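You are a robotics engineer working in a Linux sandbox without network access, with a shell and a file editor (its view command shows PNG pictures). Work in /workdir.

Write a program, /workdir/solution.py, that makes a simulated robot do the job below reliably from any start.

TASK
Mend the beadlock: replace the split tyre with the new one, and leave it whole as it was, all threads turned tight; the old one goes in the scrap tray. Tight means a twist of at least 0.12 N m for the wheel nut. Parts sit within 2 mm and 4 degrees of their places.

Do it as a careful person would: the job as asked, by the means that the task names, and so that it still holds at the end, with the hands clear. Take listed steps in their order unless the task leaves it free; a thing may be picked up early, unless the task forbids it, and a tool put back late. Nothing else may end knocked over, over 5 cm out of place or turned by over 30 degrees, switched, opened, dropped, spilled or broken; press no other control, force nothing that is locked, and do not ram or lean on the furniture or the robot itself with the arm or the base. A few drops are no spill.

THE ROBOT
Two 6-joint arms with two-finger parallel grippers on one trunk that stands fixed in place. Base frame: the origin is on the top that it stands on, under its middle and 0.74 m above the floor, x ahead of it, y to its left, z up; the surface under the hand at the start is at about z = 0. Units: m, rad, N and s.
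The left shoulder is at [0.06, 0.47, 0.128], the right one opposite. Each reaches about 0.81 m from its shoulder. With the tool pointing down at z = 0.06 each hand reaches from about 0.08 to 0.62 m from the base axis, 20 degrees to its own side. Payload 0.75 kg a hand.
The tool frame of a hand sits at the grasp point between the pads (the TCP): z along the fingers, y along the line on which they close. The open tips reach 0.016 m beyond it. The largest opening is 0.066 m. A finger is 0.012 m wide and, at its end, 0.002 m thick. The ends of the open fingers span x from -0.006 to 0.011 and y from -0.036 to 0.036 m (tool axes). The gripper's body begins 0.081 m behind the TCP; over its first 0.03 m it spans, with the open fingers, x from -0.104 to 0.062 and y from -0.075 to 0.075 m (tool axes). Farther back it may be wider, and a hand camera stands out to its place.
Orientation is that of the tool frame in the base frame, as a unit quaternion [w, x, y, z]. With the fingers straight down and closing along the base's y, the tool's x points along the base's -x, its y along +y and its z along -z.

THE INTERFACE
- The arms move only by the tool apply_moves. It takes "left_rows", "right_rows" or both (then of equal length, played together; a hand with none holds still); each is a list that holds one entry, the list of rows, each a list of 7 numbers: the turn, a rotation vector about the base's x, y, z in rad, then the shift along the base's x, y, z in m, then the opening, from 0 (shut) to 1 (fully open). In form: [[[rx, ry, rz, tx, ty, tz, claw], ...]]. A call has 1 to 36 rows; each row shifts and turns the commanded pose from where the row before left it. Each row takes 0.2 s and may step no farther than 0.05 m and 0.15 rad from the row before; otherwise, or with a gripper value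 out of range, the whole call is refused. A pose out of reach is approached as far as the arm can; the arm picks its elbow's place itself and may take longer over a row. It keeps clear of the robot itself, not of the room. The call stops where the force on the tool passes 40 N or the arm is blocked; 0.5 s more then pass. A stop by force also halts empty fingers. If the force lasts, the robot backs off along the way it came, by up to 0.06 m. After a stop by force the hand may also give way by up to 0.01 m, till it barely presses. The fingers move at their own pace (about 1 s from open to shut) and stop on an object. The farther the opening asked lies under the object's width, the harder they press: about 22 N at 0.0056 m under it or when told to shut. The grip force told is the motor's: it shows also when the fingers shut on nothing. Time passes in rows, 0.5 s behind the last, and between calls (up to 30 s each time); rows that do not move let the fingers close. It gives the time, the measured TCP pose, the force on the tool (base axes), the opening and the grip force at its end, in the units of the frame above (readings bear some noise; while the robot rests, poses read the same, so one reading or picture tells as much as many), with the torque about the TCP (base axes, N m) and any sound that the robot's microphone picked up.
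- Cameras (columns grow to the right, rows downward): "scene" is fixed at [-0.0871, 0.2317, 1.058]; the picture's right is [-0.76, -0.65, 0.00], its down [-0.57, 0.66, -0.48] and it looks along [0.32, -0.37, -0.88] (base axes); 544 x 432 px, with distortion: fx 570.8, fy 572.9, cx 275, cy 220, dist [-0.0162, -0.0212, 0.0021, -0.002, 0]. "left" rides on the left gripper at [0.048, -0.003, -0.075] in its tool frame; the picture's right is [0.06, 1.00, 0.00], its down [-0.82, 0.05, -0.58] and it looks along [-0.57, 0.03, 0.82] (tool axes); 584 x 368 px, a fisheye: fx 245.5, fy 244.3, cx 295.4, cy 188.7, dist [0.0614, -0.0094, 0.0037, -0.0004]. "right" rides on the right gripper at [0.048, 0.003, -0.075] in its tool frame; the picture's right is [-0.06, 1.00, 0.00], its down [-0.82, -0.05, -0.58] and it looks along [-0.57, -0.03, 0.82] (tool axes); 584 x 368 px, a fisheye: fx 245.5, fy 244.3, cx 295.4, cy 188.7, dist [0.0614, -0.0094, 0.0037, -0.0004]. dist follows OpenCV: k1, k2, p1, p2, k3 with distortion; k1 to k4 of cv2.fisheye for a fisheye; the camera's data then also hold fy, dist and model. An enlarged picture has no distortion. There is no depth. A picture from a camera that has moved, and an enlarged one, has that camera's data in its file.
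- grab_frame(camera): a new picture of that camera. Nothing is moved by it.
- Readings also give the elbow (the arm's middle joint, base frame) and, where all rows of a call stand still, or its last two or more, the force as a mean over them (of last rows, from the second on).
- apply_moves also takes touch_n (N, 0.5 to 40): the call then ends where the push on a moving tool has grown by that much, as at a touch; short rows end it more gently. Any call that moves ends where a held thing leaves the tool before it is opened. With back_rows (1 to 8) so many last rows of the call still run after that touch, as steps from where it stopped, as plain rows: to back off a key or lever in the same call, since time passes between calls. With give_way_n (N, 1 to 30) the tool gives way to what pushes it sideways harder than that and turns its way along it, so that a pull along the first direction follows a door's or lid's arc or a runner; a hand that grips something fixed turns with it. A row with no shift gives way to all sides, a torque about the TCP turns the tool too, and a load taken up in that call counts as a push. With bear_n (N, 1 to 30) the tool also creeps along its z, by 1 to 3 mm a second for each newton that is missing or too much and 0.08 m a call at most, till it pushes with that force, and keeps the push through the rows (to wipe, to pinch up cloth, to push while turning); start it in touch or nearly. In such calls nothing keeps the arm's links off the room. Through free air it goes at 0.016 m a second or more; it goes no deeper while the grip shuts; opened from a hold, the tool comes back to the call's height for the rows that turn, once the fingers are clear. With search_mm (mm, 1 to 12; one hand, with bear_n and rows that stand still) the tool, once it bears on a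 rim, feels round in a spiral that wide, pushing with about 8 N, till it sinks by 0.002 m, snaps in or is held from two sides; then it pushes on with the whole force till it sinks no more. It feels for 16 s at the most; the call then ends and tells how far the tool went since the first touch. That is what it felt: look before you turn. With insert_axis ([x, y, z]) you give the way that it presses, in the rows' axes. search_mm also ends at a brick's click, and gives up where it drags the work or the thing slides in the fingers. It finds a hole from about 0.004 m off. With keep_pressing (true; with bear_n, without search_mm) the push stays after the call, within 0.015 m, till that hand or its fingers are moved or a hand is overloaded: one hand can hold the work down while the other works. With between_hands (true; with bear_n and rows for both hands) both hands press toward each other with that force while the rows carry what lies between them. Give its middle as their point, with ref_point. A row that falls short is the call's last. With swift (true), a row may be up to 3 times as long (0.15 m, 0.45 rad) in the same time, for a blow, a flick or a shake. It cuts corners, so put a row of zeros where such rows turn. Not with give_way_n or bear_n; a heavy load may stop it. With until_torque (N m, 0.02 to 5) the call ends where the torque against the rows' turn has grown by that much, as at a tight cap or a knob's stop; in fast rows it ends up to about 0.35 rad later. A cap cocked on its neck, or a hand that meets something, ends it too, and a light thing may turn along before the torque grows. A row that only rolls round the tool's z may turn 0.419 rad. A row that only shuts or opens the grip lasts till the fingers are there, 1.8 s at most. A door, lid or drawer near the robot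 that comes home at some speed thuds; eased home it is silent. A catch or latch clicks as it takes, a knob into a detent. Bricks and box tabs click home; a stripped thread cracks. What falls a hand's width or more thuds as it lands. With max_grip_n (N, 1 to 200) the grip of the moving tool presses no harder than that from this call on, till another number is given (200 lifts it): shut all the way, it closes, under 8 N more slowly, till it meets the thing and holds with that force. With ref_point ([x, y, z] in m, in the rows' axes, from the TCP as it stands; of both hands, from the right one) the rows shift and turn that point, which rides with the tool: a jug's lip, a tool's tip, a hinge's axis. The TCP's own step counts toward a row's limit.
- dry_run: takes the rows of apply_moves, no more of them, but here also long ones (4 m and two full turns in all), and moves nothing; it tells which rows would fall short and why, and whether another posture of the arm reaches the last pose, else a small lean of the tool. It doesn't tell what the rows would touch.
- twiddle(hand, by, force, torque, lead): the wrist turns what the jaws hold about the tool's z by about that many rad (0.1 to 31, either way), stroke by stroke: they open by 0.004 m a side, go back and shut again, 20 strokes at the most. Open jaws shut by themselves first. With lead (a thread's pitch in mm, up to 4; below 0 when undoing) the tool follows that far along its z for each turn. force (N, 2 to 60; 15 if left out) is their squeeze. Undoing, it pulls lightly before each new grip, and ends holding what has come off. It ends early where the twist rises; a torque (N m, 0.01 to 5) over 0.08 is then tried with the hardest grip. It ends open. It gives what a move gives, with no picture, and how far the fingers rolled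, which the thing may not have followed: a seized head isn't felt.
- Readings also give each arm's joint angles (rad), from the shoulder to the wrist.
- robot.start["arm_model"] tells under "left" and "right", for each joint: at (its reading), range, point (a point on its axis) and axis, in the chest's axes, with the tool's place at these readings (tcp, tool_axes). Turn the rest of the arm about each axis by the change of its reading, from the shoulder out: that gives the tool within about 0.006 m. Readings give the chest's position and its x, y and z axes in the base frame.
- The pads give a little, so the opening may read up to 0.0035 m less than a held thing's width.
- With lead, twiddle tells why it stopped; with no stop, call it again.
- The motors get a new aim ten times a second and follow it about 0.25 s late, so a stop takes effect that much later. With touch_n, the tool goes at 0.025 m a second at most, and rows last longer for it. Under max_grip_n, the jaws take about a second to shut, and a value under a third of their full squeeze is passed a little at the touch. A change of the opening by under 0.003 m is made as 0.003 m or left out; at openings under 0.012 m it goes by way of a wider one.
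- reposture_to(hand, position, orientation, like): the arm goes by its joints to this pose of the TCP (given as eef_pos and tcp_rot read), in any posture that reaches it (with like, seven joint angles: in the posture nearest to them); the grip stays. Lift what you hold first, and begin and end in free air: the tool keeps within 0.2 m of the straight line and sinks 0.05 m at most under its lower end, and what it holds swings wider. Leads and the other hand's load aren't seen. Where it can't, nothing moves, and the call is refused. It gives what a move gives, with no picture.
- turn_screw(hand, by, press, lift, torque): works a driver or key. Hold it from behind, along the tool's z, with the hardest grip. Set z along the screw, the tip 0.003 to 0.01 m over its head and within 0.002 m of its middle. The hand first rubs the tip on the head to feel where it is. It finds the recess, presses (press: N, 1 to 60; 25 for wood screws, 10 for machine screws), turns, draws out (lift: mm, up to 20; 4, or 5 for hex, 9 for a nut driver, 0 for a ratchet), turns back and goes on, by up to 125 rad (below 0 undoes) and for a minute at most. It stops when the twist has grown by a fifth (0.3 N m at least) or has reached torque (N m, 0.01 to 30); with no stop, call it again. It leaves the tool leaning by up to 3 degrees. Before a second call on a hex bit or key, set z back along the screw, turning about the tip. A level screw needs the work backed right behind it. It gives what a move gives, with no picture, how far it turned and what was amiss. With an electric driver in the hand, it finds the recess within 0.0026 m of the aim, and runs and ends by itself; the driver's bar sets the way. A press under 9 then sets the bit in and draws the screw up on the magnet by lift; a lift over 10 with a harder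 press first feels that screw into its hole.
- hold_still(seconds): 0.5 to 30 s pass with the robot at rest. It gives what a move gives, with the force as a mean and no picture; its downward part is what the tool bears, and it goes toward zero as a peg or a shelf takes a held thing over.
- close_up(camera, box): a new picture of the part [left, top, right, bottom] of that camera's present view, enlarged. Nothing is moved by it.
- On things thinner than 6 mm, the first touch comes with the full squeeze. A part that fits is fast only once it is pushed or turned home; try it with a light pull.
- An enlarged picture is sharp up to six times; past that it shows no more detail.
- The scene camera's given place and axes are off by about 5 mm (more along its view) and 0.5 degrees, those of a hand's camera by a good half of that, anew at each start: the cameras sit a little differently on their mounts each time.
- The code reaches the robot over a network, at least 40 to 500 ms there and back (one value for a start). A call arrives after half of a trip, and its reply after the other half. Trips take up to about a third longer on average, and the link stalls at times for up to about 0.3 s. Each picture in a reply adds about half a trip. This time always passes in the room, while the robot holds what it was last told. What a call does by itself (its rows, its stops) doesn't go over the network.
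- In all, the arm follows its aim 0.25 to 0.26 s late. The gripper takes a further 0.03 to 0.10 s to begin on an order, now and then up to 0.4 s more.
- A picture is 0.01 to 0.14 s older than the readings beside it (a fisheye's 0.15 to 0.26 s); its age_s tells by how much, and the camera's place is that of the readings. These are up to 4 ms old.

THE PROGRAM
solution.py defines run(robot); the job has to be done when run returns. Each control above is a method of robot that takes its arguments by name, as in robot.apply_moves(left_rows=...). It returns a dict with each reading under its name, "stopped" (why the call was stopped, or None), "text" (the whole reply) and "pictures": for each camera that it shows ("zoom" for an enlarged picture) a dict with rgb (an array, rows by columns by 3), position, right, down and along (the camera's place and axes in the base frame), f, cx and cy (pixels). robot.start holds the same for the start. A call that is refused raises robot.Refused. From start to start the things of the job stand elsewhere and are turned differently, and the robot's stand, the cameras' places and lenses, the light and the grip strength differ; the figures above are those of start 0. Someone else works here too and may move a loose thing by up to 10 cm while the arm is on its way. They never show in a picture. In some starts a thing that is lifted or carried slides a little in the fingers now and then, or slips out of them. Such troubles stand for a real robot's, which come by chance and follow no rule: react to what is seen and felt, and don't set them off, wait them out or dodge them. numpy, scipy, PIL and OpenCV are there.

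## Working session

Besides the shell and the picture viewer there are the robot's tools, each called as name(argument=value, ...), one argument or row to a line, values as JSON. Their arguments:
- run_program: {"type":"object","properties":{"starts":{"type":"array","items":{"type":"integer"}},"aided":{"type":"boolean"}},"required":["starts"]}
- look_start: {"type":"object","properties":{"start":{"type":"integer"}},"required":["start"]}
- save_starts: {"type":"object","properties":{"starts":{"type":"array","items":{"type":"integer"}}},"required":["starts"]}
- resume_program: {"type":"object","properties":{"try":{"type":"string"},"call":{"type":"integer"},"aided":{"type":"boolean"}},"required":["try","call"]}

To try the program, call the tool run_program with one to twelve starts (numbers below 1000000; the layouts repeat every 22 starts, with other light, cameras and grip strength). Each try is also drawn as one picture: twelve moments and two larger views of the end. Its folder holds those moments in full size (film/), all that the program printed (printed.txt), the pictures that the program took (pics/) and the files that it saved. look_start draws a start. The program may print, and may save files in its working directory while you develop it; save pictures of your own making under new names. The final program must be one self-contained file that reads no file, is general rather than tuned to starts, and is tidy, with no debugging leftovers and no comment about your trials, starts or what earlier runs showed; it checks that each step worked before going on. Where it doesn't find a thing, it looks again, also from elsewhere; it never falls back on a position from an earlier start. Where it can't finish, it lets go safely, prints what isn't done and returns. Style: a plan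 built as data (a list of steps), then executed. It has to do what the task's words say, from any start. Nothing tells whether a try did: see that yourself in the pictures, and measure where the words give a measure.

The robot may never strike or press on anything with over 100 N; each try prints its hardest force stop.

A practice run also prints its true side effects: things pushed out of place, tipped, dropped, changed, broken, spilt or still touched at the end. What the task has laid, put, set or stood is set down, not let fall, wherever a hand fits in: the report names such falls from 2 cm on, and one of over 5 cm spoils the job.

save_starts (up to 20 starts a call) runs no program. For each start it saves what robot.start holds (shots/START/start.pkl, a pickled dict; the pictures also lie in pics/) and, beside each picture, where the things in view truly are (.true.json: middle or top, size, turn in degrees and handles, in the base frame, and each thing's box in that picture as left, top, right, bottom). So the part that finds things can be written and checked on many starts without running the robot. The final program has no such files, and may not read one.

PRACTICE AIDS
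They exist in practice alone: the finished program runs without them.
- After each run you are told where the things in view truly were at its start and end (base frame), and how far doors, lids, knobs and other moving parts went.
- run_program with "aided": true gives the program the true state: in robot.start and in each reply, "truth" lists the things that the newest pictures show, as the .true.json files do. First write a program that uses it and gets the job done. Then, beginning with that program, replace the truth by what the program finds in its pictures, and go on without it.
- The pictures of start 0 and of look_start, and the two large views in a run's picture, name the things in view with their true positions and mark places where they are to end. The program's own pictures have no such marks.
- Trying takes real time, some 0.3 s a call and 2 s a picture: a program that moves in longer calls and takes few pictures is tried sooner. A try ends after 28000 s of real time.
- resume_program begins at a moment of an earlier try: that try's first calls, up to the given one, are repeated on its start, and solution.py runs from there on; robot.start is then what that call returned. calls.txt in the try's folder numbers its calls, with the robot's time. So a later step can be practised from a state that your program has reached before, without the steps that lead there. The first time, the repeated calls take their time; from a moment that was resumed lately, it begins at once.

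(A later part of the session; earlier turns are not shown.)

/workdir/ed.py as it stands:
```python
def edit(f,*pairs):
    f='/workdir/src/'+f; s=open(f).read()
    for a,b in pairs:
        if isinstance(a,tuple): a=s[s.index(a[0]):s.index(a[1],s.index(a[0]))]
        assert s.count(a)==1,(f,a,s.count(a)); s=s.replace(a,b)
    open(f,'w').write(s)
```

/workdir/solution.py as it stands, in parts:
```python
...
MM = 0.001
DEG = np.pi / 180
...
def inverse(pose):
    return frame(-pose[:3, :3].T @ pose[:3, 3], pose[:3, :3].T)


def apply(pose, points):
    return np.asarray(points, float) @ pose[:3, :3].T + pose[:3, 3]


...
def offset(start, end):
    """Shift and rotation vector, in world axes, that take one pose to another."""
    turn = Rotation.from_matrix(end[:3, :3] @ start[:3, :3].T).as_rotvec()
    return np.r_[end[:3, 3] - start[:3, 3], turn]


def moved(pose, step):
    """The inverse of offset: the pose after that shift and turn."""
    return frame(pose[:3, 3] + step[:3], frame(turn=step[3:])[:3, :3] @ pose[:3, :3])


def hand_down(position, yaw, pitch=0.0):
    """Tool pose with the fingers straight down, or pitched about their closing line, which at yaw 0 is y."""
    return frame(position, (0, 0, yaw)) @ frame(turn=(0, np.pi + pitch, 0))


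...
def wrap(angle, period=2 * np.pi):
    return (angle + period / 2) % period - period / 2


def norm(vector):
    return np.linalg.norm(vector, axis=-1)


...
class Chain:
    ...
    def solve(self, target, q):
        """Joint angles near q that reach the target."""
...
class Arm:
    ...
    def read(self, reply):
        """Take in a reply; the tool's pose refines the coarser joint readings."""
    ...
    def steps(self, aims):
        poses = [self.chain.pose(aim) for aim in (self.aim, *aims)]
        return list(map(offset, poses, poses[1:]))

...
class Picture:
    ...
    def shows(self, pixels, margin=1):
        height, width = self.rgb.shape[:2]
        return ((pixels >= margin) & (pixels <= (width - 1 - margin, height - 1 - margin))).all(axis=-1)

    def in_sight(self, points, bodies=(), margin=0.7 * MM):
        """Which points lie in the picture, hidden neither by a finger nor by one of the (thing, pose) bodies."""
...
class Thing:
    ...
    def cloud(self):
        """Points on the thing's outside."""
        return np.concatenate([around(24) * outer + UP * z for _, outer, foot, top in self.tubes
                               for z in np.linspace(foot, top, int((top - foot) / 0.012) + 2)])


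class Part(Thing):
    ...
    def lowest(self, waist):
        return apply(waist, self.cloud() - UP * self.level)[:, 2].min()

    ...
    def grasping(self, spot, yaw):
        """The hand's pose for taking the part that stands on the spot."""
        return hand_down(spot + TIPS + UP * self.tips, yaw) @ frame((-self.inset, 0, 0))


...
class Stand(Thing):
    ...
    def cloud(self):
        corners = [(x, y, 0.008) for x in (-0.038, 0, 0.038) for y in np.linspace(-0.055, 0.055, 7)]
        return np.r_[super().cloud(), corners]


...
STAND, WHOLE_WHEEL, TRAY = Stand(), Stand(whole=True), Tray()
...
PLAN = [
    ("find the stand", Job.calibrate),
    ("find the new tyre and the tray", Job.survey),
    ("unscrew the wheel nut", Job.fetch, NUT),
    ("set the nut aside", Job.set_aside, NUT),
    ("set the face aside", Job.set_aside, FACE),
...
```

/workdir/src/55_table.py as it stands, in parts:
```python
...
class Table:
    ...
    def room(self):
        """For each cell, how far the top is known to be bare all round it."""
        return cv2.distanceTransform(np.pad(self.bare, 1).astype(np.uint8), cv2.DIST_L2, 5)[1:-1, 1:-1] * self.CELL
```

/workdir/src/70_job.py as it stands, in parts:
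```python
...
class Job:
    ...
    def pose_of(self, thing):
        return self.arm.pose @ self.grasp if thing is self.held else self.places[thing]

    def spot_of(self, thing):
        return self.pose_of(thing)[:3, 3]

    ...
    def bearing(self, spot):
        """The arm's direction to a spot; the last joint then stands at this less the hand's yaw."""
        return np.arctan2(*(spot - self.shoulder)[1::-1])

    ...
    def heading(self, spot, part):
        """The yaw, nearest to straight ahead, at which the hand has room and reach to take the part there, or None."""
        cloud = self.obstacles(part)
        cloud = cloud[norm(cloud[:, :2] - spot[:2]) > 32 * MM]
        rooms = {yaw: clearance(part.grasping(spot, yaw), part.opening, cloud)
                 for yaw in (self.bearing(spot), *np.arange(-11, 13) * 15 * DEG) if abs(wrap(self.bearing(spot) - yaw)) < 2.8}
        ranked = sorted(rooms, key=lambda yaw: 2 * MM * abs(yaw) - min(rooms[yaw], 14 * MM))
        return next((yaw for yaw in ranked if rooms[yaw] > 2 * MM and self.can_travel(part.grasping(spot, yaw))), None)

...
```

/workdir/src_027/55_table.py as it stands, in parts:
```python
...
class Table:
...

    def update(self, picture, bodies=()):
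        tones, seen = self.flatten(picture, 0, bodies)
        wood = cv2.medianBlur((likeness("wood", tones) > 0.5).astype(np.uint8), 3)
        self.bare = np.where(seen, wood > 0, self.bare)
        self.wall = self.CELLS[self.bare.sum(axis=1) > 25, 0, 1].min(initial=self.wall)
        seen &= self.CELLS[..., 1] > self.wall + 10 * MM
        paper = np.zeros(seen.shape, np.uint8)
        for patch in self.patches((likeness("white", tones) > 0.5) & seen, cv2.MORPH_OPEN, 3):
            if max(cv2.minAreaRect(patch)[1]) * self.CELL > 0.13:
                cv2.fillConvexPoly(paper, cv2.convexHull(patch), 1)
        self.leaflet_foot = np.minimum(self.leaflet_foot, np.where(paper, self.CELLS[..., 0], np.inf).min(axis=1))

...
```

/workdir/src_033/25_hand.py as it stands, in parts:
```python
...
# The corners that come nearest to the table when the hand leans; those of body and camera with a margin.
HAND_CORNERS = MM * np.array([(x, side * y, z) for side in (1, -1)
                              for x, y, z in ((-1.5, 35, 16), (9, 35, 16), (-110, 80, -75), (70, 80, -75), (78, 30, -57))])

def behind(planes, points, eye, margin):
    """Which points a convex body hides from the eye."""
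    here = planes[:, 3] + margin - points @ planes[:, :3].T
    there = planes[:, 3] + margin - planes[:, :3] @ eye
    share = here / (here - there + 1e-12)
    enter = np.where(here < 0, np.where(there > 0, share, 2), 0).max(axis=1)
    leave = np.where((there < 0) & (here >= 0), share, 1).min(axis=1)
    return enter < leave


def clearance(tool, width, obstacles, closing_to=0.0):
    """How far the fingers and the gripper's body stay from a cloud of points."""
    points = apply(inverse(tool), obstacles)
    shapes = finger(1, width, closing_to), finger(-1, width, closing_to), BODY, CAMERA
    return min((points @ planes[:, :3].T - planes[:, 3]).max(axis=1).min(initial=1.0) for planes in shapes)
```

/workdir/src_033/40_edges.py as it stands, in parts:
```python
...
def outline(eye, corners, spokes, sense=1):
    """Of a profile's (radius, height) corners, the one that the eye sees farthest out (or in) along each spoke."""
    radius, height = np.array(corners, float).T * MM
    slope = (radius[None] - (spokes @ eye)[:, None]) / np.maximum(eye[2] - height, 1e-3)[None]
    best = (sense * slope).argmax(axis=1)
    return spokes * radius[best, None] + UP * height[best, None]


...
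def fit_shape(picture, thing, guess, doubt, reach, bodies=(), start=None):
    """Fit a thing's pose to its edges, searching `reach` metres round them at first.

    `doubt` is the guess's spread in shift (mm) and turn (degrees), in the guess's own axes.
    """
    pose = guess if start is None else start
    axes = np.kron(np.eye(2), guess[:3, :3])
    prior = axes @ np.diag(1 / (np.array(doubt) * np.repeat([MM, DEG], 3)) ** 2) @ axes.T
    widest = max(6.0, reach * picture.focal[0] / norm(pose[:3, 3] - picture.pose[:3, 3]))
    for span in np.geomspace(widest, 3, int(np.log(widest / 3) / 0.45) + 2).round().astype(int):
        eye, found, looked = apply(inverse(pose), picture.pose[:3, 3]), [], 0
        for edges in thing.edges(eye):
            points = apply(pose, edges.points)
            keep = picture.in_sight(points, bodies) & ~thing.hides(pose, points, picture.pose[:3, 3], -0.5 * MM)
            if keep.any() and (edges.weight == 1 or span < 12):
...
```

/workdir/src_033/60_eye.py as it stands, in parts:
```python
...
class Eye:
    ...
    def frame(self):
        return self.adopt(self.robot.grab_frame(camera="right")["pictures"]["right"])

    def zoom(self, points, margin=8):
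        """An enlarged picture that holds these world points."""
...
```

```bash
cd /workdir && sed -n 300,600p src/70_job.py; cat dev_log.py
```

```text
        """Come down round the part that stands under the hand, and shut the fingers on it."""
        target = self.gripping(part, yaw)
        self.go(shifted(target, UP * (self.arm.pose[2, 3] - target[2, 3])), shifted(target, UP * MM), speed=0.06)
        for _ in range(3):
            self.arm.settle(self.gripping(part, yaw), 0.6 * MM, 3)
            require(self.see(part, *UPRIGHT), f"the {part.name} isn't between the fingers")
            if norm(offset(self.arm.pose, self.gripping(part, yaw))[:3]) < 1.1 * MM:
                break
        self.shut_on(part, part.width)

    def fetch(self, part):
        """Take the part from wherever it lies, and lift it."""
        if self.held and self.see(part, *IN_HAND):
            return
        self.put_away()
        yaw = self.locate(part)
        if part is FACE:
            spokes = spoke_angle(self.picture, self.places[FACE], self.bodies(FACE))
            self.spokes_found = spokes if self.spokes_found is None else self.spokes_found
            self.spokes_held = spokes - yaw
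        if part is NUT and self.mounted(NUT):
            self.unscrew()
        else:
            self.grasp_upright(part, yaw)
        self.take_up(part)
        self.check_hold()

    def let_go(self, spot):
        """Open the fingers round the part that now stands on the spot, and draw them up and off it."""
        part, self.held = self.held, None
        self.places[part] = frame(spot)
        self.arm.release()
        self.rise(self.hover_level(spot))

    def set_down(self, spot, yaw):
        self.check_hold()
        self.go(self.bringing(spot + UP * 8 * MM, yaw), speed=0.06)
        self.go(self.bringing(spot - UP * PRESS, yaw), speed=0.02, learn=False)
        self.let_go(spot)

    def free_spot(self):
        """A bare spot for the held part: roomy for it and for the hand, within easy reach and near the stand."""
        part, cloud = self.held, self.obstacles(self.held)
        spots, room = Table.CELLS[::5, ::5].reshape(-1, 3), self.table.room()[::5, ::5].ravel()
        for thing, pose in self.places.items():
            if thing is not part:
                room = np.minimum(room, norm(spots[:, :2] - pose[:2, 3]) - thing.radius)
        reach = norm(spots - self.shoulder)
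        cost = norm(spots - self.spot_of(STAND)) + 4 * np.maximum(65 * MM - room, 0) + 2 * np.abs(reach - reach.clip(0.27, 0.52))
        cost[(room < part.radius + 12 * MM) | (reach < 0.195) | (reach > 0.56)] = np.inf
        for index in np.flatnonzero(np.isfinite(cost)):
            gap = clearance(part.grasping(spots[index], 0), part.opening, cloud)
            cost[index] += 12 * max(28 * MM - gap, 0) if gap > 8 * MM else np.inf
        require(np.isfinite(cost).any(), "no bare spot on the table")
        return spots[cost.argmin()]

    def park(self):
        """Stand the held part on a spot of the table that is still bare when the hand gets there."""
        for _ in range(4):
            spot = self.free_spot()
            self.travel(hand_down((*spot[:2], HOVER), 0))
            self.map_table()
            if self.table.room()[Table.cell_at(spot)] > self.held.radius + 8 * MM:
                return self.set_down(spot, 0)
        raise Setback("no spot on the table stays bare")

    # ------------------------------------------------------------ the nut's thread

    def nut_height(self):
        require(self.see(NUT, *UPRIGHT) and self.off_axis(self.spot_of(NUT)) < 5 * MM, "the nut isn't on the stud")
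        return self.spot_of(NUT)[2]

    def take_nut(self, wrist):
        """Wind the open hand back to that wrist angle and grip the nut on the stud; returns the nut's height."""
        arm = self.arm
        arm.grip(NUT.opening)
        require(not arm.roll(wrist - arm.aim[5]), "the hand met something")
        for _ in range(3):
            height = self.nut_height()
            tips = height + (-2 * MM if height < NUT.seat + 3 * MM else NUT.tips)
            target = hand_down(self.on_axis(tips) + TIPS, yaw_of(arm.pose))
            if norm(offset(arm.pose, target)[:3]) < 10 * MM:
                break
            self.go(target, speed=0.05)
        arm.settle(target, 0.5 * MM, 4)
        self.shut_on(NUT, NUT.width)
        return height

    def turn_nut(self, turn):
        """Turn the gripped nut along its thread; returns the twist that the wrist reads."""
        stopped = self.arm.roll(turn, -turn / (2 * np.pi) * PITCH)
        require(not stopped, stopped)
        return self.arm.reply["right_ft_torque"][2]

    def over_nut(self, wrist):
        spot = self.on_axis(TRAVEL)
        self.travel(hand_down(spot, self.bearing(spot) - wrist))

    # ------------------------------------------------------------ the steps

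    def calibrate(self):
        """Find the stand, and calibrate the arm and the camera on it."""
        self.travel(hand_down((*VANTAGE_POINTS[0][:2], VANTAGE), 0))
        self.eye.learn_wood()
        self.eye.sight_fingers()
        for stand in self.search(STAND):
            fits = 0
            for shift, yaw in CALIBRATION_VIEWS:
                self.go(hand_down(stand[:3, 3] + shift, yaw))
                if not fits:
                    self.eye.sight_fingers()
                    stand = next((pose for _, pose in self.table.candidates(self.eye.frame(), STAND)), stand)
                picture = self.eye.zoom(apply(stand, WHOLE_WHEEL.cloud()), 20)
                fit = fit_shape(picture, WHOLE_WHEEL, stand, (15, 15, 15, 4, 4, 6), 15 * MM if fits < 3 else 8 * MM)
                if fit:
                    stand, fits = self.eye.sight_stand(picture, fit.pose), fits + 1
                elif not fits:
                    break
            if fits >= 5:
                self.places[STAND] = stand
                self.places.update({part: frame(self.on_axis(part.seat)) for part in (OLD_TYRE, RING, FACE, NUT)})
                return
        raise Setback("the tyre stand isn't to be seen")

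    def survey(self):
        """Map the table with the calibrated camera, and note where the new tyre and the tray lie."""
        self.table, found = Table(), {NEW_TYRE: [], TRAY: []}
        for count, (x, y, yaw) in enumerate(VANTAGE_POINTS):
            if count < 4 or not all(found.values()):
                self.travel(hand_down((x, y, VANTAGE), yaw))
                picture, bodies = self.map_table()
                for thing in found:
                    found[thing] += self.table.candidates(picture, thing, bodies)
        for thing in found:
            require(found[thing], f"the {thing.name} isn't to be seen")
            self.places[thing] = min(found[thing], key=itemgetter(0))[1]
        self.table.complete_leaflet()

    def unscrew(self):
        """Turn the nut up the stud, stroke by stroke, till it comes along when the hand lifts."""
        self.over_nut(WRIST_END)
        for _ in range(16):
            height = self.take_nut(WRIST_END)
            self.turn_nut(-2 * WRIST_END)
            if height > NUT.seat + 5.5 * MM:
                height = self.nut_height()
                self.rise(self.arm.pose[2, 3] + 5 * MM, speed=0.02)
                if self.nut_height() > height + 2.5 * MM:
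                    return
        raise Setback("the wheel nut doesn't come off")

    def set_aside(self, part):
        self.fetch(part)
        self.park()
        self.locate(part)

    def scrap(self, part):
        """Stand the part in the middle of the tray."""
        self.fetch(part)
        self.locate(TRAY)
        spot = self.spot_of(TRAY) * (1, 1, 0) + UP * Tray.FLOOR
        yaw = self.heading(spot, part)
        require(yaw is not None, "the hand has no room in the tray")
        self.travel(hand_down((*spot[:2], HOVER + TRAY.height), yaw))
        self.set_down(spot, yaw)
        self.locate(part)
        inside = apply(inverse(self.places[TRAY]), self.spot_of(part))
        require((np.abs(inside[:2]) < TRAY.size / 2 - part.radius).all(), f"the {part.name} isn't in the tray")

    def start_on(self, part, yaw):
        """Line the held part up just over the drum or the stud, and work it on a little; tells if it went on."""
        over, inside = self.on_axis(part.entry + 3 * MM), self.on_axis(part.entry - 4.5 * MM)
        self.go(self.bringing(over, yaw), speed=0.04)
        for _ in range(3):
            self.arm.settle(self.bringing(over, yaw), 0.4 * MM, 3)
            self.check_hold()
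            if self.off_axis(self.spot_of(part)) < part.play:
                break
        self.go(self.bringing(inside, yaw), speed=0.02, learn=False)
        for wriggles in range(4):
            if wriggles:
                stopped = self.arm.wriggle(self.bringing(inside - (self.spot_of(part) - inside) * (0.5, 0.5, 0), yaw))
                require(not stopped, stopped)
            self.check_hold()
            if self.spot_of(part)[2] < inside[2] + 1.9 * MM:
                return True
        return False

    def mount(self, part):
        """Put the part on the drum or the stud; the nut comes to rest on the thread's start."""
        self.fetch(part)
        yaw = self.heading(self.on_axis(part.seat), part)
        require(yaw is not None, "the hand has no room at the stand")
        if part is FACE:
            yaw += wrap(self.spokes_found + FACE_DRAG - self.spokes_held - yaw, 60 * DEG)
        self.travel(self.bringing(self.on_axis(STAND.height + 14 * MM), yaw))
        self.check_hold()
        require(any(self.start_on(part, yaw) for _ in range(4)), f"the {part.name} doesn't go on")
        rest = self.on_axis(part.entry - 4 * MM if part is NUT else part.seat)
        self.go(self.bringing(rest - UP * PRESS, yaw), speed=0.02, learn=False)
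        self.let_go(rest)
        self.locate(part)
        require(norm(self.spot_of(part) - rest) < 2.2 * MM, f"the {part.name} isn't on its seat")

    def tighten(self):
        """Run the nut down, then turn it in short steps till the twist stands well over the least asked."""
        self.over_nut(-WRIST_END)
        idle, twist, pushes = [], 0.0, 0
        for _ in range(24):
            if self.take_nut(-WRIST_END) > NUT.seat + 1.6 * MM:
                idle += [self.turn_nut(WRIST_END / 2) for _ in range(4)]
                continue
            twists, twist = [], 0.0
            while self.arm.aim[5] < WRIST_END and twist < WANTED_TWIST and sum(t > 0.08 for t in twists) < 7:
                twists.append(self.turn_nut(0.25) - np.median(idle or [0.04]))
                twist = sum(twists[-3:]) / 3
            pushes += twist > 0.08
            if twist >= WANTED_TWIST or pushes >= 5:
                break
        self.arm.grip(NUT.opening)
        self.rise(TRAVEL)
        require(abs(self.nut_height() - NUT.seat) < 1.5 * MM, "the wheel nut isn't down on the face")
        require(twist > TIGHT + 0.015, "the wheel nut isn't tight")

    def put_away(self):
        """Set what is held on a free spot, as nearly upright as the hand can lean for it."""
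        if self.held:
            part, spot, options = self.held, self.free_spot(), []
            for yaw, pitch in product(np.arange(-6, 6) * 30 * DEG, np.arange(-60, 61, 3) * DEG):
                tool = hand_down((0, 0, 0), yaw, pitch)
                waist = tool @ self.grasp @ part.waist
                shift = spot - (*waist[:2, 3], part.lowest(waist))
                options.append((part.off_upright(waist) + 0.03 * abs(yaw), shifted(tool, shift)))
            tool = self.best_hand_pose(part, self.arm.width, options)
            self.travel(shifted(tool, UP * 25 * MM))
            self.arm.settle(shifted(tool, UP * 25 * MM), MM, 3)
            self.go(shifted(tool, -UP * MM), speed=0.02, learn=False)
            self.let_go(spot)

    def withdraw(self):
        self.travel(hand_down((*VANTAGE_POINTS[0][:2], VANTAGE), 0))

    def recover(self):
        """After a setback: keep what is still in the fingers, else open them; and come up."""
        if self.held and self.arm.width < self.held.width - 5 * MM:
            spot = self.spot_of(self.held) * (1, 1, 0)
            self.places[self.held] = frame(self.on_axis(self.held.seat) if self.off_axis(spot) < 25 * MM else spot)
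            self.held = None
        if not self.held:
            self.arm.release()
        self.arm.move(shifted(self.arm.pose, UP * max(0.0, TRAVEL - self.arm.pose[2, 3])), speed=0.05)


PLAN = [
    ("find the stand", Job.calibrate),
    ("find the new tyre and the tray", Job.survey),
    ("unscrew the wheel nut", Job.fetch, NUT),
    ("set the nut aside", Job.set_aside, NUT),
    ("set the face aside", Job.set_aside, FACE),
    ("set the bead ring aside", Job.set_aside, RING),
    ("put the split tyre in the scrap tray", Job.scrap, OLD_TYRE),
    ("put on the new tyre", Job.mount, NEW_TYRE),
    ("put on the bead ring", Job.mount, RING),
    ("put on the face", Job.mount, FACE),
    ("put on the nut", Job.mount, NUT),
    ("turn the nut tight", Job.tighten),
]
CLOSING = [
    ("put away what is held", Job.put_away),
    ("take the hand clear", Job.withdraw),
]
GOES = 5


def attempt(job, title, step, *things):
    """Run a step till it has worked, a few times at the most."""
    for _ in range(GOES):
        try:
            step(job, *things)
            return True
        except (Setback, job.arm.robot.Refused) as trouble:
            print(f"{title}: {trouble}")
            job.recover()
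    return False


def run(robot):
    job = Job(robot)
    left = list(PLAN)
    while left and attempt(job, *left[0]):
        left.pop(0)
    for step in CLOSING:
        attempt(job, *step)
    print("Not done: " + "; ".join(title for title, *_ in left) if left else "The beadlock is mended.")


# ---- development only: record every call
import pickle as _pickle, time as _time, sys as _sys, traceback as _tb, copy as _copy
np.set_printoptions(precision=4, suppress=True, linewidth=220)
class Recorder:
    def __init__(s, robot):
        s._r = robot; s.start = robot.start; s.Refused = robot.Refused; s.log = [('start', {}, robot.start)]; s.last_truth = robot.start.get('truth'); s.t = robot.start['time']; s.calls = 0
    def __getattr__(s, name):
        fn = getattr(s._r, name)
        def call(**kw):
            r = fn(**kw); s.calls += 1; s.t = r.get('time', s.t); s.last_truth = r.get('truth', s.last_truth)
            k = dict(r)
            if k.get('pictures'): k['pictures'] = {n: dict(p, rgb=cv2.imencode('.png', p['rgb'])[1]) for n, p in k['pictures'].items()}
            s.log.append((name, kw, k))
            if r.get('stopped'): print('   !! call', s.calls, 'stopped:', r['stopped'])
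            if r.get('sound'): print('   !! call', s.calls, 'sound:', r['sound'])
            return r
        return call
    def note(s, tag, **kw): s.log.append(('note', dict(tag=tag, **kw), {}))
    def save(s): _pickle.dump(s.log, open('log.pkl', 'wb'))
    def truth(s, name):
        for th in s.last_truth or []:
            if th['name'].endswith(name) and 'centre' in th: return th
    def n(s): return s.calls
_THINGS = lambda: {t.name: t for t in (NUT, FACE, RING, NEW_TYRE, OLD_TYRE, STAND, TRAY, POST, ARM_FOOT)}
def _state(job):
    a, e = job.arm, job.eye
    d = {k: v for k, v in job.__dict__.items() if k not in ('arm', 'eye', 'table', 'picture', 'places', 'held')}
    return _copy.deepcopy(dict(job=d, places={t.name: p for t, p in job.places.items()}, held=job.held and job.held.name, table=job.table.__dict__,
        arm={k: v for k, v in a.__dict__.items() if k not in ('robot', 'chain', 'reply')}, eye={k: v for k, v in e.__dict__.items() if k not in ('robot', 'arm', 'wide')}))
def _spy(rec):
    g = globals(); adopt, fit0, attempt0, turn0 = Eye.adopt, fit_shape, attempt, Job.turn_nut
    def adopt1(self, data):
        p = adopt(self, data); rec.note('pic', n=rec.calls, pose=p.pose, tool=p.tool, width=p.width, cast=p.cast, joints=p.joints); rec.last_stand = None; return p
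    def fit1(picture, thing, guess, doubt, reach, bodies=(), start=None):
        f = fit0(picture, thing, guess, doubt, reach, bodies, start)
        name = 'whole' if thing is WHOLE_WHEEL else thing.name
        rec.note('fit', n=rec.calls, pose=picture.pose, tool=picture.tool, thing=name, guess=guess, doubt=doubt, reach=reach, bodies=[(t.name, p) for t, p in bodies], fit=f.pose, count=f.count, share=f.share)
        if thing is STAND: rec.last_stand = f; rec.stand = guess; return f
        line = '  %4d %-10s n%3d %.2f at %s d%s tilt %.1f' % (rec.calls, name[:10], f.count, f.share, (f.pose[:3, 3] / MM).round(1), (offset(guess, f.pose)[:3] / MM).round(1), lean(f.pose) / DEG)
        if picture.tool is not None: line += ' hand %s w%.1f' % (((inverse(picture.tool) @ f.pose)[:3, 3] / MM).round(1), picture.width / MM)
        s = rec.last_stand
        if s is not None: line += ' | fix %.2f rel %s' % (s.share, ((f.pose[:3, 3] - rec.stand[:3, 3]) / MM).round(1))
        t = rec.truth(name)
        if t: line += ' | true %s y%s t%s' % ((np.array(t['centre']) / MM - (0, 0, thing.height / 2 / MM)).round(0), t.get('yaw'), t.get('tilt'))
        print('  ' + ' '.join(line.split()).replace('[ ', '[').replace(' ]', ']')); return f
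    def attempt1(job, title, *a):
        print('==', title, 'call', rec.calls, 't %.0f' % rec.t); rec.note('step', title=title, n=rec.calls, state=_state(job)); return attempt0(job, title, *a)
    def turn1(self, turn):
        t = turn0(self, turn); print('       turn %.2f q6 %.2f lag %.4f T %.2f w %.1f F %s' % (turn, self.arm.q[5], self.arm.aim[5] - self.arm.q[5], t, self.arm.width / MM, self.arm.reply['right_force'])); return t
    Eye.adopt, g['fit_shape'], g['attempt'], Job.turn_nut = adopt1, fit1, attempt1, turn1
def _resume(rec):
    now = rec.start; rec.start = SAVED['start']; rec.note('origin', start=SAVED['start']); st = SAVED['state']; init = Job.__init__
    def init1(job, robot):
        init(job, robot); T = _THINGS(); job.__dict__.update(st['job']); job.places = {T[n]: p for n, p in st['places'].items()}; job.held = T.get(st['held'])
        job.table.__dict__.update(st['table']); job.arm.__dict__.update(st['arm']); job.eye.__dict__.update(st['eye'])
    Job.__init__ = init1; rec.calls = SAVED['n']
    if SAVED["title"] in [p[0] for p in PLAN]: PLAN[:] = PLAN[[p[0] for p in PLAN].index(SAVED["title"]):]
_run = globals().get('experiment', run)
def run(robot):
    rec = Recorder(robot); out = _sys.stdout; f = open('out.txt', 'w', buffering=1); _sys.stdout = f; _spy(rec)
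    if 'SAVED' in globals(): _resume(rec)
    t0 = _time.process_time()
    try: _run(rec)
    except Exception: _tb.print_exc(file=f); _tb.print_exc(file=out)
    finally:
        print('cpu %.0f s' % (_time.process_time() - t0)); _sys.stdout = out; f.close(); rec.save()
        print('\n'.join(l.rstrip()[:160] for l in open('out.txt') if not l.startswith(('  ', '==')) or l.startswith('   !!')))
```

```bash
cd /workdir && cat > src/00_head.py <<'EOF'
"""Mend the beadlock wheel on its stand, with the right hand and its camera alone.

The hand camera first calibrates the arm on the stand. Nut, face and bead ring then come off and
are set aside, the split tyre goes in the scrap tray, the new tyre and the parts go on, and the
nut is turned tight. Each part is measured before it is gripped, in the fingers, and after it is
let go; a step that has gone wrong is begun again from what the camera shows. PLAN lists the steps.
"""
EOF
cat src/[0-8]*.py > solution.py && python3 -m py_compile solution.py && python3 - <<'EOF'
import ast,re,collections
s=open('/workdir/solution.py').read()
t=ast.parse(s)
defs=set()
for n in ast.walk(t):
    if isinstance(n,(ast.FunctionDef,ast.ClassDef)): defs.add(n.name)
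    if isinstance(n,ast.Name) and isinstance(n.ctx,ast.Store): defs.add(n.id)
    if isinstance(n,ast.Attribute) and isinstance(n.ctx,ast.Store): defs.add(n.attr)
    if isinstance(n,ast.alias): defs.add(n.asname or n.name)
    if isinstance(n,ast.arg): defs.add(n.arg)
used=set()
for n in ast.walk(t):
    if isinstance(n,ast.Name) and isinstance(n.ctx,ast.Load): used.add(n.id)
    if isinstance(n,ast.Attribute) and isinstance(n.ctx,ast.Load): used.add(n.attr)
print('unused',sorted(defs-used))
# per function unused args/locals
for f in ast.walk(t):
    if isinstance(f,ast.FunctionDef):
        st={n.id for n in ast.walk(f) if isinstance(n,ast.Name) and isinstance(n.ctx,ast.Store)}|{a.arg for a in f.args.args}
        ld={n.id for n in ast.walk(f) if isinstance(n,ast.Name) and isinstance(n.ctx,ast.Load)}
        u=st-ld-{'_','self','cls'}
        if u: print(f.name,u)
print('long',[(i+1,len(l)) for i,l in enumerate(s.split('\n')) if len(l)>120])
print(len(s.split('\n')))
EOF
grep -n "start=\|open(\|truth\|print(" solution.py; python3 -m pyflakes solution.py 2>&1 | head -3
```

```text
unused ['_', '__bool__', 'run']
edges {'eye'}
long [(369, 123), (572, 122), (797, 128), (827, 121), (933, 123), (1085, 126), (1090, 121), (1120, 122), (1199, 121), (1220, 122), (1320, 129)]
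1566
543:def fit_shape(picture, thing, guess, doubt, reach, bodies=(), start=None):
1553:            print(f"{title}: {trouble}")
1565:    print("Not done: " + "; ".join(title for title, *_ in left) if left else "The beadlock is mended.")
python3.13: No module named pyflakes
```

```bash
cd /workdir && awk 'length>120 {print FILENAME": "FNR": "$0}' src/*.py; cat ed.py
```

```text
src/25_hand.py: 25:                               for x, y, z in ((-1.5, 35, 16), (9, 35, 16), (-110, 80, -75), (70, 80, -75), (78, 30, -57))])
src/40_edges.py: 112:             pose = moved(pose, -np.linalg.solve(weighted @ slopes + prior, weighted @ miss + prior @ offset(guess, pose)))
src/55_table.py: 66:         leaflet = [(self.leaflet_foot[row] + self.LEAFLET_SLOPE * z, self.CELLS[row, 0, 1], z) for row in rows for z in heights]
src/58_fallen.py: 11:     """Whether a thing's outline is down on the table; that of the nut's bore ends above it if the nut is upside down."""
src/60_eye.py: 42:         near = picture.in_sight(cells.reshape(-1, 3)).reshape(cells.shape[:2]) & (norm(cells - picture.tool[:3, 3]) < 0.37)
src/70_job.py: 113:                  for yaw in (self.bearing(spot), *np.arange(-11, 13) * 15 * DEG) if abs(wrap(self.bearing(spot) - yaw)) < 2.8}
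src/70_job.py: 118:         """Of (cost, hand pose) options for holding the part at that width, the best that there is reach and room for."""
src/70_job.py: 148:         self.picture = self.eye.zoom(np.concatenate([apply(self.pose_of(t), t.cloud()) for t in shown]), 8 + 1500 * reach)
src/70_job.py: 227:                 pose = hand_down((*spot[:2], level), self.bearing(spot) - wrist) @ frame((0.5 * (level - spot[2]), 0, 0))
src/70_job.py: 248:         return max(either_way, key=lambda way: score(way) - 20 * min(abs(part.lowest(way)), 5 * MM)) @ inverse(part.waist)
src/70_job.py: 348:         cost = norm(spots - self.spot_of(STAND)) + 4 * np.maximum(65 * MM - room, 0) + 2 * np.abs(reach - reach.clip(0.27, 0.52))
def edit(f,*pairs):
    f='/workdir/src/'+f; s=open(f).read()
    for a,b in pairs:
        if isinstance(a,tuple): a=s[s.index(a[0]):s.index(a[1],s.index(a[0]))]
        assert s.count(a)==1,(f,a,s.count(a)); s=s.replace(a,b)
    open(f,'w').write(s)
```

```bash
cd /workdir && cp -r src src_039 && python3 - <<'EOF'
from ed import edit
edit('25_hand.py',(("HAND_CORNERS = MM","\n\n\ndef behind"),
'''HAND_CORNERS = MM * np.array([(x, side * y, z) for side in (1, -1) for x, y, z in
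                              ((-1.5, 35, 16), (9, 35, 16), (-110, 80, -75), (70, 80, -75), (78, 30, -57))])'''))
edit('40_edges.py',
("bodies=(), start=None):","bodies=()):"),
("    pose = guess if start is None else start\n","    pose = guess\n"),
("            pose = moved(pose, -np.linalg.solve(weighted @ slopes + prior, weighted @ miss + prior @ offset(guess, pose)))\n",
"""            gradient = weighted @ miss + prior @ offset(guess, pose)
            pose = moved(pose, -np.linalg.solve(weighted @ slopes + prior, gradient))
"""))
edit('55_table.py',
("self.CELLS[row, 0, 1], z) for row in rows for z in heights]","self.CELLS[row, 0, 1], z)\n                   for row in rows for z in heights]"))
edit('58_fallen.py',
("Whether a thing's outline is down on the table; that of the nut's bore ends above it if the nut is upside down.",
 "Whether a thing stands on the table; the bore of a nut that is upside down ends above its outline."))
edit('60_eye.py',
("""        near = picture.in_sight(cells.reshape(-1, 3)).reshape(cells.shape[:2]) & (norm(cells - picture.tool[:3, 3]) < 0.37)
""","""        seen = picture.in_sight(cells.reshape(-1, 3)).reshape(cells.shape[:2])
        near = seen & (norm(cells - picture.tool[:3, 3]) < 0.37)
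"""))
edit('70_job.py',
(("        rooms = {yaw: clearance(part.grasping(spot, yaw)","        ranked = sorted(rooms"),
"""        bearing = self.bearing(spot)
        rooms = {yaw: clearance(part.grasping(spot, yaw), part.opening, cloud)
                 for yaw in (bearing, *np.arange(-11, 13) * 15 * DEG) if abs(wrap(bearing - yaw)) < 2.8}
"""),
("Of (cost, hand pose) options for holding the part at that width, the best that there is reach and room for.",
 "Of (cost, hand pose) options for holding the part at that width, the best that has reach and room."),
("""        self.picture = self.eye.zoom(np.concatenate([apply(self.pose_of(t), t.cloud()) for t in shown]), 8 + 1500 * reach)
""","""        points = np.concatenate([apply(self.pose_of(each), each.cloud()) for each in shown])
        self.picture = self.eye.zoom(points, 8 + 1500 * reach)
"""),
("""                pose = hand_down((*spot[:2], level), self.bearing(spot) - wrist) @ frame((0.5 * (level - spot[2]), 0, 0))
""","""                over = hand_down((*spot[:2], level), self.bearing(spot) - wrist)
                pose = over @ frame((0.5 * (level - spot[2]), 0, 0))
"""),
("""        return max(either_way, key=lambda way: score(way) - 20 * min(abs(part.lowest(way)), 5 * MM)) @ inverse(part.waist)
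""","""        waist = max(either_way, key=lambda way: score(way) - 20 * min(abs(part.lowest(way)), 5 * MM))
        return waist @ inverse(part.waist)
"""),
("""        cost = norm(spots - self.spot_of(STAND)) + 4 * np.maximum(65 * MM - room, 0) + 2 * np.abs(reach - reach.clip(0.27, 0.52))
""","""        strain = np.abs(reach - reach.clip(0.27, 0.52))
        cost = norm(spots - self.spot_of(STAND)) + 4 * np.maximum(65 * MM - room, 0) + 2 * strain
"""))
EOF
sed -i 's/bodies=(), start=None):/bodies=()):/; s/reach, bodies, start)/reach, bodies)/' dev_log.py
cat src/[0-8]*.py > solution.py && python3 -m py_compile solution.py && awk 'length>120' solution.py; sed -n 1,22p solution.py; tail -5 solution.py; grep -n "_start\|, start" dev_log.py | head
```

```text
"""Mend the beadlock wheel on its stand, with the right hand and its camera alone.

The hand camera first calibrates the arm on the stand. Nut, face and bead ring then come off and
are set aside, the split tyre goes in the scrap tray, the new tyre and the parts go on, and the
nut is turned tight. Each part is measured before it is gripped, in the fingers, and after it is
let go; a step that has gone wrong is begun again from what the camera shows. PLAN lists the steps.
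"""
from functools import partial
from itertools import chain, product
from operator import itemgetter

import cv2
import numpy as np
from scipy.ndimage import minimum_filter1d
from scipy.optimize import least_squares
from scipy.spatial.transform import Rotation

MM = 0.001
DEG = np.pi / 180
UP = np.array([0.0, 0.0, 1.0])


    while left and attempt(job, *left[0]):
        left.pop(0)
    for step in CLOSING:
        attempt(job, *step)
    print("Not done: " + "; ".join(title for title, *_ in left) if left else "The beadlock is mended.")
54:    now = rec.start; rec.start = SAVED['start']; rec.note('origin', start=SAVED['start']); st = SAVED['state']; init = Job.__init__
```

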